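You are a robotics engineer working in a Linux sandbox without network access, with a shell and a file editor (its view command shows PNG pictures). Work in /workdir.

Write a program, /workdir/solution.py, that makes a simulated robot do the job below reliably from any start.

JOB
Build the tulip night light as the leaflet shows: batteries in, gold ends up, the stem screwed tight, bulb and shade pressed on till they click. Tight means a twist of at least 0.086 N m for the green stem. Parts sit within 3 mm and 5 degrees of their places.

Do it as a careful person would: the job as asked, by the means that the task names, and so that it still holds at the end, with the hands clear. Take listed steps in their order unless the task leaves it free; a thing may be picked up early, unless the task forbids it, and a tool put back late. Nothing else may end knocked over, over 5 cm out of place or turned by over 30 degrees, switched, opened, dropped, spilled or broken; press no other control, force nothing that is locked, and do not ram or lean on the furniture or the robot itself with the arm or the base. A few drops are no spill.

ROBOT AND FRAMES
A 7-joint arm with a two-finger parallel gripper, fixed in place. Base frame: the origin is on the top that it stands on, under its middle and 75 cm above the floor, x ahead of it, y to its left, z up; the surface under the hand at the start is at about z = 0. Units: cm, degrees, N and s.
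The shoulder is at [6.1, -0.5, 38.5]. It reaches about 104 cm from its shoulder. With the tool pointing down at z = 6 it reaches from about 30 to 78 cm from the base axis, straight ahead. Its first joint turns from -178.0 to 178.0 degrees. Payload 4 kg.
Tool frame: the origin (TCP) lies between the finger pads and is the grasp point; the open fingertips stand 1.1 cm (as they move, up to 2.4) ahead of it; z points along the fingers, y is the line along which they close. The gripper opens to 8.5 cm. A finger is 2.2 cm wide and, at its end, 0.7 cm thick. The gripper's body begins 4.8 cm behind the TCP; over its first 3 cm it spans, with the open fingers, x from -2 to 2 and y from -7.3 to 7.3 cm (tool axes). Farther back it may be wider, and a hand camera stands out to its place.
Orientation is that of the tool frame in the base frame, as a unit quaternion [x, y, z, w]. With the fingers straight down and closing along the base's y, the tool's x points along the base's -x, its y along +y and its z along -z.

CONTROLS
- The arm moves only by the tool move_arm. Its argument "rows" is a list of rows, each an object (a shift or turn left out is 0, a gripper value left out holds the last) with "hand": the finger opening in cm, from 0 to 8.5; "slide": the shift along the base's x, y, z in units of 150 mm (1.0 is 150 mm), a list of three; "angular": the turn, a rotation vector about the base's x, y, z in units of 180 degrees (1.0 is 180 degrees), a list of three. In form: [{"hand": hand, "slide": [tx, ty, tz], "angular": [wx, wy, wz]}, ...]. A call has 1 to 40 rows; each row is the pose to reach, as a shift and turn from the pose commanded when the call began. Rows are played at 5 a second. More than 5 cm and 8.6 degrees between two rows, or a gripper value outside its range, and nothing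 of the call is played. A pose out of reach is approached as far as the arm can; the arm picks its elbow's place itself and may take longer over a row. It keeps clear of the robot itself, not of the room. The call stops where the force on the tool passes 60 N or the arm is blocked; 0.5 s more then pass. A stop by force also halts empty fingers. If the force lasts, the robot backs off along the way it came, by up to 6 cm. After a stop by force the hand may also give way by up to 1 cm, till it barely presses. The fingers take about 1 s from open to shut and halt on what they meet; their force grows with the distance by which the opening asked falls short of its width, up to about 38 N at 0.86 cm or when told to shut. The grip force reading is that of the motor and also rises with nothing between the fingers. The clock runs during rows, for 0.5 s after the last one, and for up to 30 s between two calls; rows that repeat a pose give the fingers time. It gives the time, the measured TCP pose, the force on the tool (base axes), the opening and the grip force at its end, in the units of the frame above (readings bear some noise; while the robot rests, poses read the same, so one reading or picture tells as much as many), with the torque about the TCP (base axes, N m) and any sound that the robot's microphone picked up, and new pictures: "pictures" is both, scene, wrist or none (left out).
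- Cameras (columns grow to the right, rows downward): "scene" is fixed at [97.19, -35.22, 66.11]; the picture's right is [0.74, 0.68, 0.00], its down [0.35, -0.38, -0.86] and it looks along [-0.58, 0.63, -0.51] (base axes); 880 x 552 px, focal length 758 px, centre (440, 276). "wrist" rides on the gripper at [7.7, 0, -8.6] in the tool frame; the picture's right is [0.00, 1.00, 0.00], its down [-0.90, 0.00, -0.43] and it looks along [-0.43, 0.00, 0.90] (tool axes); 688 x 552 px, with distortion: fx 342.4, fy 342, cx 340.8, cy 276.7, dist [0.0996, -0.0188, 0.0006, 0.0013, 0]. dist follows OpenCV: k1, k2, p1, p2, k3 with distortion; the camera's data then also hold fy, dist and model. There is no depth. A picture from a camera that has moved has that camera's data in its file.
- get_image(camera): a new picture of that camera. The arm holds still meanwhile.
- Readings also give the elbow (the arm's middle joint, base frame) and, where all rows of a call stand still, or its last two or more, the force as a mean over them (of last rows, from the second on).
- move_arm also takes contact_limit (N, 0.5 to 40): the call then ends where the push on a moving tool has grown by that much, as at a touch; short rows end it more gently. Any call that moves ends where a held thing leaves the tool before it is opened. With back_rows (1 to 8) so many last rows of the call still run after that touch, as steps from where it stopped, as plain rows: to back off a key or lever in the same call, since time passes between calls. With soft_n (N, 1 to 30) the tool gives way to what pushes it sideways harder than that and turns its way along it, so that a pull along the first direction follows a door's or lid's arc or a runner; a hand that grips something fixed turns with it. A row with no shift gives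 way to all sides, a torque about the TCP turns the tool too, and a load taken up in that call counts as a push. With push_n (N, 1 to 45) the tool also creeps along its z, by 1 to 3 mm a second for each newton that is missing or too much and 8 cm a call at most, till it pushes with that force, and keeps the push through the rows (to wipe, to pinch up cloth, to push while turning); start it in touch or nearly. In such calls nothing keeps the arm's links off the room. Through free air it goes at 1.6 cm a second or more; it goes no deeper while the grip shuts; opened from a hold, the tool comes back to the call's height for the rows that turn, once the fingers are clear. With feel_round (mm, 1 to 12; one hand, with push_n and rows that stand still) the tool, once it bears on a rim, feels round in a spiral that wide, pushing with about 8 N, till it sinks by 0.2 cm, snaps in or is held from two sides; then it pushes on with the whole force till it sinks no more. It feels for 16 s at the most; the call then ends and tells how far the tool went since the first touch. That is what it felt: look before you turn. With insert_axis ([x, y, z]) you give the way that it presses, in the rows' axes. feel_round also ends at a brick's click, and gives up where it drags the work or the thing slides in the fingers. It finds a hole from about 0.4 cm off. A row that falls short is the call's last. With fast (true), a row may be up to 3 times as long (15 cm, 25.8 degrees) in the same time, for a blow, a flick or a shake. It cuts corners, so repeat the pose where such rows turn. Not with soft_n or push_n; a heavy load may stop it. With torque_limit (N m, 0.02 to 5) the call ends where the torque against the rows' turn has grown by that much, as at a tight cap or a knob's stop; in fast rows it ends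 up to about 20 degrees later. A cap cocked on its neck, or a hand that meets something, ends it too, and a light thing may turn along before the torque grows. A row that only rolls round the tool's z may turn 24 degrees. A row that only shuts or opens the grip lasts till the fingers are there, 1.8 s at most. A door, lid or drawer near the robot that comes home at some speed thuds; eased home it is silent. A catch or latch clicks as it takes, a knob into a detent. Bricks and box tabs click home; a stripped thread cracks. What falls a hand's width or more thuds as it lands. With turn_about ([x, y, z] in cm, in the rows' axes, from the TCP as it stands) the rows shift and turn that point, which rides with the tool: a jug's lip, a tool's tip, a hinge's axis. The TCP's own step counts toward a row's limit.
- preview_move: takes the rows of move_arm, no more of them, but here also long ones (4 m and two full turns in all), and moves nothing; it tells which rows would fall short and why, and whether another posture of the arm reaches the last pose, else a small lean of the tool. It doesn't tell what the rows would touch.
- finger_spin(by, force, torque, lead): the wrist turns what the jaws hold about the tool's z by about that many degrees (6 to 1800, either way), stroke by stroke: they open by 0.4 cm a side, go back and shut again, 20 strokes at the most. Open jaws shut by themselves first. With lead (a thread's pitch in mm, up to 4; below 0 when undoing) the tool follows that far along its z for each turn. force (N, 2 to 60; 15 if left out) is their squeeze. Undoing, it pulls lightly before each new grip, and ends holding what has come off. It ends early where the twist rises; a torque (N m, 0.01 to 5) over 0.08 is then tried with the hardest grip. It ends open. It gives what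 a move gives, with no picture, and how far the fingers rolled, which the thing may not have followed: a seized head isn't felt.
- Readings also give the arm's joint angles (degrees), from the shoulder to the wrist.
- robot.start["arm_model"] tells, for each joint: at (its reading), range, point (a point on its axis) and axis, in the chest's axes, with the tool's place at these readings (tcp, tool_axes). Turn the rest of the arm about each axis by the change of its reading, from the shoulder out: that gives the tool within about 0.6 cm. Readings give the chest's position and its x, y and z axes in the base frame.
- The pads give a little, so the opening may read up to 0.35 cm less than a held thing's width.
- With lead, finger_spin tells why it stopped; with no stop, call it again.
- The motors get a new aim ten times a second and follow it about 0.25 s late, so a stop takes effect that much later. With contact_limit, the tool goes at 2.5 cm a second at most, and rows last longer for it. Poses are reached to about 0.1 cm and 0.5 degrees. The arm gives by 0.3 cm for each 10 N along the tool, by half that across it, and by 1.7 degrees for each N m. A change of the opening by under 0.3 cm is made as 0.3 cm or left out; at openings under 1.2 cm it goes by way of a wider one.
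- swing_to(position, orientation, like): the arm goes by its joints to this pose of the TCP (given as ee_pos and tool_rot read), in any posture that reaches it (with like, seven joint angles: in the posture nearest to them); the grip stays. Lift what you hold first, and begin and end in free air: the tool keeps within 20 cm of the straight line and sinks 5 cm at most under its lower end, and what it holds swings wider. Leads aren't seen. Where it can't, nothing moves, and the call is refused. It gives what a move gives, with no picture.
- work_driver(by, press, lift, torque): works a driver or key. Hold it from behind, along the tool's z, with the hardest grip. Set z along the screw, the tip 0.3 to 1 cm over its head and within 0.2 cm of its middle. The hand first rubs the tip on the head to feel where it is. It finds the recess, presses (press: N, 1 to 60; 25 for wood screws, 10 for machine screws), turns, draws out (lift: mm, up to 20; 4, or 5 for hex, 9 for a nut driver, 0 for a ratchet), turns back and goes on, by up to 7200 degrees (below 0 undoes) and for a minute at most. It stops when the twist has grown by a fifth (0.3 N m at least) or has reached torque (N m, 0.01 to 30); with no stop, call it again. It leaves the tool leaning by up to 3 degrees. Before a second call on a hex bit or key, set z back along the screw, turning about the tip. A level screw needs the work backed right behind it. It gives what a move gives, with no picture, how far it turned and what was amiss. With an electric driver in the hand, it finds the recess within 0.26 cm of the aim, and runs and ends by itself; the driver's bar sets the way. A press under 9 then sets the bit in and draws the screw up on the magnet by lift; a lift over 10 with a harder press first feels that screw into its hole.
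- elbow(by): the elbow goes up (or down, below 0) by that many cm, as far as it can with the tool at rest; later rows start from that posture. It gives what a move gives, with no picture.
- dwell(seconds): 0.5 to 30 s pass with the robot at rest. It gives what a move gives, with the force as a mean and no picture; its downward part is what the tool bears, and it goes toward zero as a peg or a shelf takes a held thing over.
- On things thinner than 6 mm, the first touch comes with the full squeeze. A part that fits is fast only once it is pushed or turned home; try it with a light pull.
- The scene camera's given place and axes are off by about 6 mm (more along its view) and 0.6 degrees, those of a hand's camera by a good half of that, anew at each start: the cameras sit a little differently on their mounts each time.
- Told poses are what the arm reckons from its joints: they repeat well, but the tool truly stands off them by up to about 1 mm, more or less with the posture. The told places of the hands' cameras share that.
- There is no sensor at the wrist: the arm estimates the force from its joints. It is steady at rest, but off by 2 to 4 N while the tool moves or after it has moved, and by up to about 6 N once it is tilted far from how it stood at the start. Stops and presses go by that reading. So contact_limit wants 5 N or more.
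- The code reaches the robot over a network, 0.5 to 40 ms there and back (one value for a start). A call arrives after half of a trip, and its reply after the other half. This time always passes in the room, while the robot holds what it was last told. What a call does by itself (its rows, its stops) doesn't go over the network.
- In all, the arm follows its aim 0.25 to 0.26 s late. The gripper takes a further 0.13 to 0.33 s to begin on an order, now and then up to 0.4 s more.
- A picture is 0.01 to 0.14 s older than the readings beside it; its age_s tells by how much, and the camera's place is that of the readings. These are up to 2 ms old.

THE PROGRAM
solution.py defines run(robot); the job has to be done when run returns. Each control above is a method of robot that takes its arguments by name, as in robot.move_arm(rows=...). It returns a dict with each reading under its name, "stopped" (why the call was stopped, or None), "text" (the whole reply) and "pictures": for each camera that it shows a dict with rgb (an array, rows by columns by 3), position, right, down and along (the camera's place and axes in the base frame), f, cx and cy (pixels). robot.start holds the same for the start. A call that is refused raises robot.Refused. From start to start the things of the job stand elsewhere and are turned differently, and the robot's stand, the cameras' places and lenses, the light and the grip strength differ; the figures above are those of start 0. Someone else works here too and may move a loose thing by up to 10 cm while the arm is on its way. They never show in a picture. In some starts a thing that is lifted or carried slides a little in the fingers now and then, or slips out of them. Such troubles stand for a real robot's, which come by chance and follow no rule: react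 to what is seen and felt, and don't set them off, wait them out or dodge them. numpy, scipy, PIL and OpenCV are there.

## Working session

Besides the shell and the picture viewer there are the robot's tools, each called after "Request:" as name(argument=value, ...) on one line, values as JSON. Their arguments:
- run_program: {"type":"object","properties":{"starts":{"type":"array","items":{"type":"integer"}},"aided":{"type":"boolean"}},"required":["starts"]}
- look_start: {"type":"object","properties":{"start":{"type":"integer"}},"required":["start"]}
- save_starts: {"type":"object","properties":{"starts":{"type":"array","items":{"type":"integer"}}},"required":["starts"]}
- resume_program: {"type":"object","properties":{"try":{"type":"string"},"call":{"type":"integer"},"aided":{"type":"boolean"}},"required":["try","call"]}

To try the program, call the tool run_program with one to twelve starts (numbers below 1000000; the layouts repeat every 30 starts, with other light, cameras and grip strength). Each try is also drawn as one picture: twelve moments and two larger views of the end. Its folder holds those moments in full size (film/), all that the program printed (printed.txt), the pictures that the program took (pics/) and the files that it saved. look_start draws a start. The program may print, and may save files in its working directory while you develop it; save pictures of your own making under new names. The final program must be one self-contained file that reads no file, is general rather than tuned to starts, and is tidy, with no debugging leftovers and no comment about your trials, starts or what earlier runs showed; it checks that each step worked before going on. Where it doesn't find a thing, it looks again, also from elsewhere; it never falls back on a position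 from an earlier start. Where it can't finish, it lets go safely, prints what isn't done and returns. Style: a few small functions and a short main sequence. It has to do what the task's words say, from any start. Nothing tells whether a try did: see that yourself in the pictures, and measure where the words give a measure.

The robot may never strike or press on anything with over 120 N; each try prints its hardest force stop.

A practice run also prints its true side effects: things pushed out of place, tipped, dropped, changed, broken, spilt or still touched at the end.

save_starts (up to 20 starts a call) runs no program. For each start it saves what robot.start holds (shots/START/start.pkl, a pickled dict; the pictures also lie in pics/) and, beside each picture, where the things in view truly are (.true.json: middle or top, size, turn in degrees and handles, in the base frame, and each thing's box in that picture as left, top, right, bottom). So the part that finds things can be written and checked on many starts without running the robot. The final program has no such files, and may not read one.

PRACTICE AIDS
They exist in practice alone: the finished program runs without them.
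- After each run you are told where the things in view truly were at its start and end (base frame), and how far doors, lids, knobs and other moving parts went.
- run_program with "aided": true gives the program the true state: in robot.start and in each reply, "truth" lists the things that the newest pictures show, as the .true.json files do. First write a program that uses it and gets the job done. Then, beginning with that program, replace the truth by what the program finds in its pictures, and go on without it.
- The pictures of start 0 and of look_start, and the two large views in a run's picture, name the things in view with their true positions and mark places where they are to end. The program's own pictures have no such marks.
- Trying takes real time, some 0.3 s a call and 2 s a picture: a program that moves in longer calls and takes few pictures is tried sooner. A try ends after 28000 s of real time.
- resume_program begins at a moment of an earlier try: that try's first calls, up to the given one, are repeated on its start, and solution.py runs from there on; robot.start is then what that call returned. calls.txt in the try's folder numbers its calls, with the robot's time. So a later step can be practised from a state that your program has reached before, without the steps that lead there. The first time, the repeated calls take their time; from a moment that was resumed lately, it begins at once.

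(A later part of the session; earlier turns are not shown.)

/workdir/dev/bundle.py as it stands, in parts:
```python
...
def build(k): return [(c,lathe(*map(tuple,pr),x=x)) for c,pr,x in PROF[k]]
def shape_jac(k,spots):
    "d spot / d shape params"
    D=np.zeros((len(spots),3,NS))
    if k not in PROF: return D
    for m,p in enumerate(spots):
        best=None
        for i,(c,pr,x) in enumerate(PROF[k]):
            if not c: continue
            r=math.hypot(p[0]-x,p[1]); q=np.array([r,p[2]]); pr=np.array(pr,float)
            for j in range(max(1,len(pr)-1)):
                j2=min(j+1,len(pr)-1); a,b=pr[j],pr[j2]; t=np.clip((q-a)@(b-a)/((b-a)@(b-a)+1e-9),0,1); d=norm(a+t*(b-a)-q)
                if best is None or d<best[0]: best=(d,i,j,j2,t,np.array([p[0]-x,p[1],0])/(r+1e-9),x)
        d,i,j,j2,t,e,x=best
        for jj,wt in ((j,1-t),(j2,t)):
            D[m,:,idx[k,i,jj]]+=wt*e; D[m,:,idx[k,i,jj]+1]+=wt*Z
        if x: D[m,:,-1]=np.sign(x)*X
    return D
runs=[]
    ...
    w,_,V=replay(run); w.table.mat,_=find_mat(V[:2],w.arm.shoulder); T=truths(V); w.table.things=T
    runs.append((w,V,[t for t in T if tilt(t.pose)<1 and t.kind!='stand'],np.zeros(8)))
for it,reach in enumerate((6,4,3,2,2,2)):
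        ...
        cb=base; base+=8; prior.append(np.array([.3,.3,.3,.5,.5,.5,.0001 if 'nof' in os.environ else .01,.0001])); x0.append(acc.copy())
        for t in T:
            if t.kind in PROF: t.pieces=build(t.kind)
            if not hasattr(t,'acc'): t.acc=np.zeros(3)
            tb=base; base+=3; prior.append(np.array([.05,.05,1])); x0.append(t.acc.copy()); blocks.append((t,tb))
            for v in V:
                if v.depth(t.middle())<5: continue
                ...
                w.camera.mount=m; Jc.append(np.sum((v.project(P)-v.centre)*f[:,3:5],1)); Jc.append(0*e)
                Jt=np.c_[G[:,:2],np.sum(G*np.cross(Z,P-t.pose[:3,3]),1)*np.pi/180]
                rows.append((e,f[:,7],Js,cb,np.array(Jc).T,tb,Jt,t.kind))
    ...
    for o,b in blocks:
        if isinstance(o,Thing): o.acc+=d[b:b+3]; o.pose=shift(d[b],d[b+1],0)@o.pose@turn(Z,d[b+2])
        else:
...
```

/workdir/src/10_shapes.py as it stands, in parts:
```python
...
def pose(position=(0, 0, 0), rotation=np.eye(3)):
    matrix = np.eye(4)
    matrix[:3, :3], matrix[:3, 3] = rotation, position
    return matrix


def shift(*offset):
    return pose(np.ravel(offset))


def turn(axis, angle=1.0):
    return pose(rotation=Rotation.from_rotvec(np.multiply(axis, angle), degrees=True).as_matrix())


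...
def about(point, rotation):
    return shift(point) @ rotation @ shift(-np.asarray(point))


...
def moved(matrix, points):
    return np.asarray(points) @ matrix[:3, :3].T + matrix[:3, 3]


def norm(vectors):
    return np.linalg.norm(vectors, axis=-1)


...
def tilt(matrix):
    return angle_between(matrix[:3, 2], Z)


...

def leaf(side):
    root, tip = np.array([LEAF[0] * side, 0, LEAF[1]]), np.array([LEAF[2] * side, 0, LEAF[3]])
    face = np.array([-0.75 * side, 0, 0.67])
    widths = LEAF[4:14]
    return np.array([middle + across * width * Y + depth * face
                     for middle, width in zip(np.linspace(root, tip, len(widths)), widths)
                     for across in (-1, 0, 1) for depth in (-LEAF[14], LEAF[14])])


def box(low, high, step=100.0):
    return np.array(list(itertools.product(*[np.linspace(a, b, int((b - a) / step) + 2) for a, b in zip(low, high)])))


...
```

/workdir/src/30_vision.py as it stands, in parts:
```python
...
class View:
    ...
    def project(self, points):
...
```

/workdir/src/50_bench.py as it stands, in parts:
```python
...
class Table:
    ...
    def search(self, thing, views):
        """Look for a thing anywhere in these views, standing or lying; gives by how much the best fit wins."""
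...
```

View /tmp/a.png

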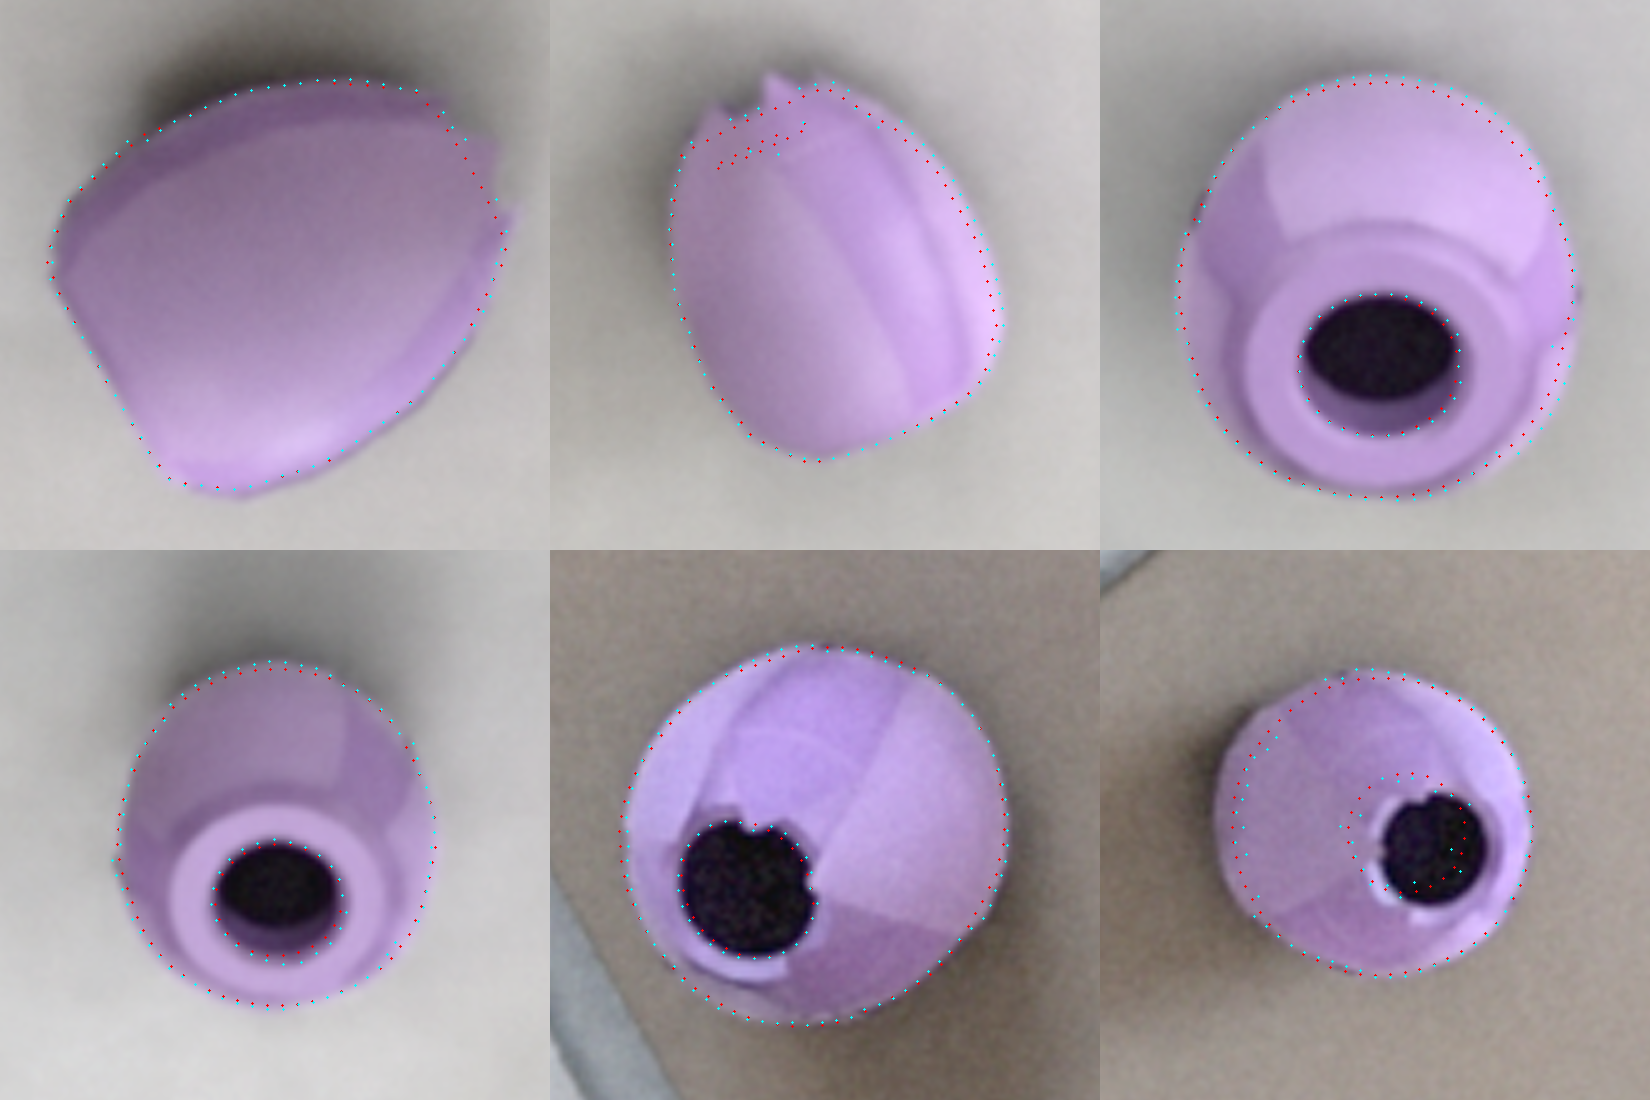

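```bash
cd /workdir && python3 - <<'E'
s=open('src/10_shapes.py').read()
a=s.index('LEAF = '); b=s.index('def box(')
s=s[:a]+'''def leaf(side):
    root, tip, face = np.array([(1.07, 0, 1.7), (4.98, 0, 6.05), (-0.074, 0, 0.067)]) * [side, 1, 1]
    widths = [0.3, 0.77, 1.08, 1.2, 1.28, 1.2, 1.05, 0.8, 0.55, 0.2]
    return np.array([middle + across * width * Y + depth * face
                     for middle, width in zip(np.linspace(root, tip, len(widths)), widths)
                     for across in (-1, 0, 1) for depth in (-1, 1)])


'''+s[b:]
open('src/10_shapes.py','w').write(s)
s=open('dev/bundle.py').read()
s=s.replace("runs.append((w,V,[t for t in T if tilt(t.pose)<1 and t.kind!='stand'],np.zeros(8)))","""for t in T:
        if t.kind=='shade' and 20<tilt(t.pose)<170:
            c=moved(t.pose,[0,0,2.65]); near=sorted(V,key=lambda v:norm(c-v.pose[:3,3])+.03*norm(v.project(c)-v.centre))
            w.table.search(t,near[:2]); t.pose=shift(c-moved(t.pose,[0,0,2.65]))@t.pose
    runs.append((w,V,[t for t in T if (tilt(t.pose)<1 or t.kind=='shade') and t.kind!='stand'],np.zeros(8)))""")
s=s.replace("t.acc=np.zeros(3)","t.acc=np.zeros(6)").replace("base+=3; prior.append(np.array([.05,.05,1]))","base+=6; ly=20<tilt(t.pose)<170; prior.append(np.array([.05,.05,.04 if tilt(t.pose)>20 else .001,3 if ly else .01,3 if ly else .01,3 if ly else 1]))")
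s=s.replace("Jt=np.c_[G[:,:2],np.sum(G*np.cross(Z,P-t.pose[:3,3]),1)*np.pi/180]","Jt=np.c_[G,np.cross(P-moved(t.pose,[0,0,2.65]),G)*np.pi/180]").replace("tb:tb+3","tb:tb+6")
s=s.replace("o.acc+=d[b:b+3]; o.pose=shift(d[b],d[b+1],0)@o.pose@turn(Z,d[b+2])","o.acc+=d[b:b+6]; o.pose=shift(d[b:b+3])@about(moved(o.pose,[0,0,2.65]),turn(d[b+3:b+6]))@o.pose")
# dark discs: tie spots to the right piece
s=s.replace("def shape_jac(k,spots):","def shape_jac(k,spots):").replace("d=norm(a+t*(b-a)-q)\n","d=norm(a+t*(b-a)-q)-(.02 if len(pr)==1 else 0)\n")
open('dev/bundle.py','w').write(s)
E
nof=1 python3 dev/bundle.py 011_start3 011_start17 011_start26 | tail -10
```

```text
5 17538 {'bulb': 0.27, 'cover': 0.25, 'stem': 0.3, 'pot': 0.17, 'battery': 0.25, 'shade': 0.36, 'ring': 0.33}
[ 0.18 -0.09 -0.07  0.1  -0.03 -0.09] focal -0.0001
[-0.12 -0.09  0.51 -0.49  0.2  -0.09] focal 0.0000
[ 0.05  0.37 -0.62  0.3  -0.02  0.09] focal 0.0001
pot [('hole', [[0.75, 5.05]], np.float64(2.1)), ('hole', [[0.75, 5.04]], np.float64(-2.1)), ('cream', [[4.19, 0.16], [4.71, 4.92], [4.63, 5.17]], 0), ('', [[0.5, 5.2], [0.5, 8.3], [0.25, 9.7]], 0)]
battery [('blue', [[0.67, 0.01], [0.68, 3.6]], 0), ('gold', [[0.68, 3.56], [0.71, 4.83]], 0)]
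cover [('brown', [[4.01, -0.01], [3.99, 1.8], [1.5, 2.21]], 0), ('brown', [[1.51, 2.2], [3.5, 2.36]], 0), ('dark', [[0.52, 3.4]], 0)]
stem [('green', [[1.38, -0.02], [1.41, 1.72], [0.68, 1.86]], 0), ('green', [[0.57, 1.8], [0.59, 8.83]], 0), ('gold', [[0.41, 8.98], [0.43, 9.64], [0.34, 9.93]], 0)]
bulb [('yellow', [[0.91, 1.15], [0.9, 2.25], [0.76, 2.69], [0.44, 2.97]], 0), ('white', [[0.86, 0.51], [0.9, 1.1]], 0), ('white', [[1.42, 0.38], [1.43, 0.4]], 0)]
shade [('purple', [[1.65, 0.01], [2.23, 0.73], [2.46, 1.85], [2.27, 3.5], [1.85, 4.48], [1.18, 5.33]], 0), ('dark', [[0.86, 5.17]], 0), ('dark', [[0.93, 0.05]], 0)]
```

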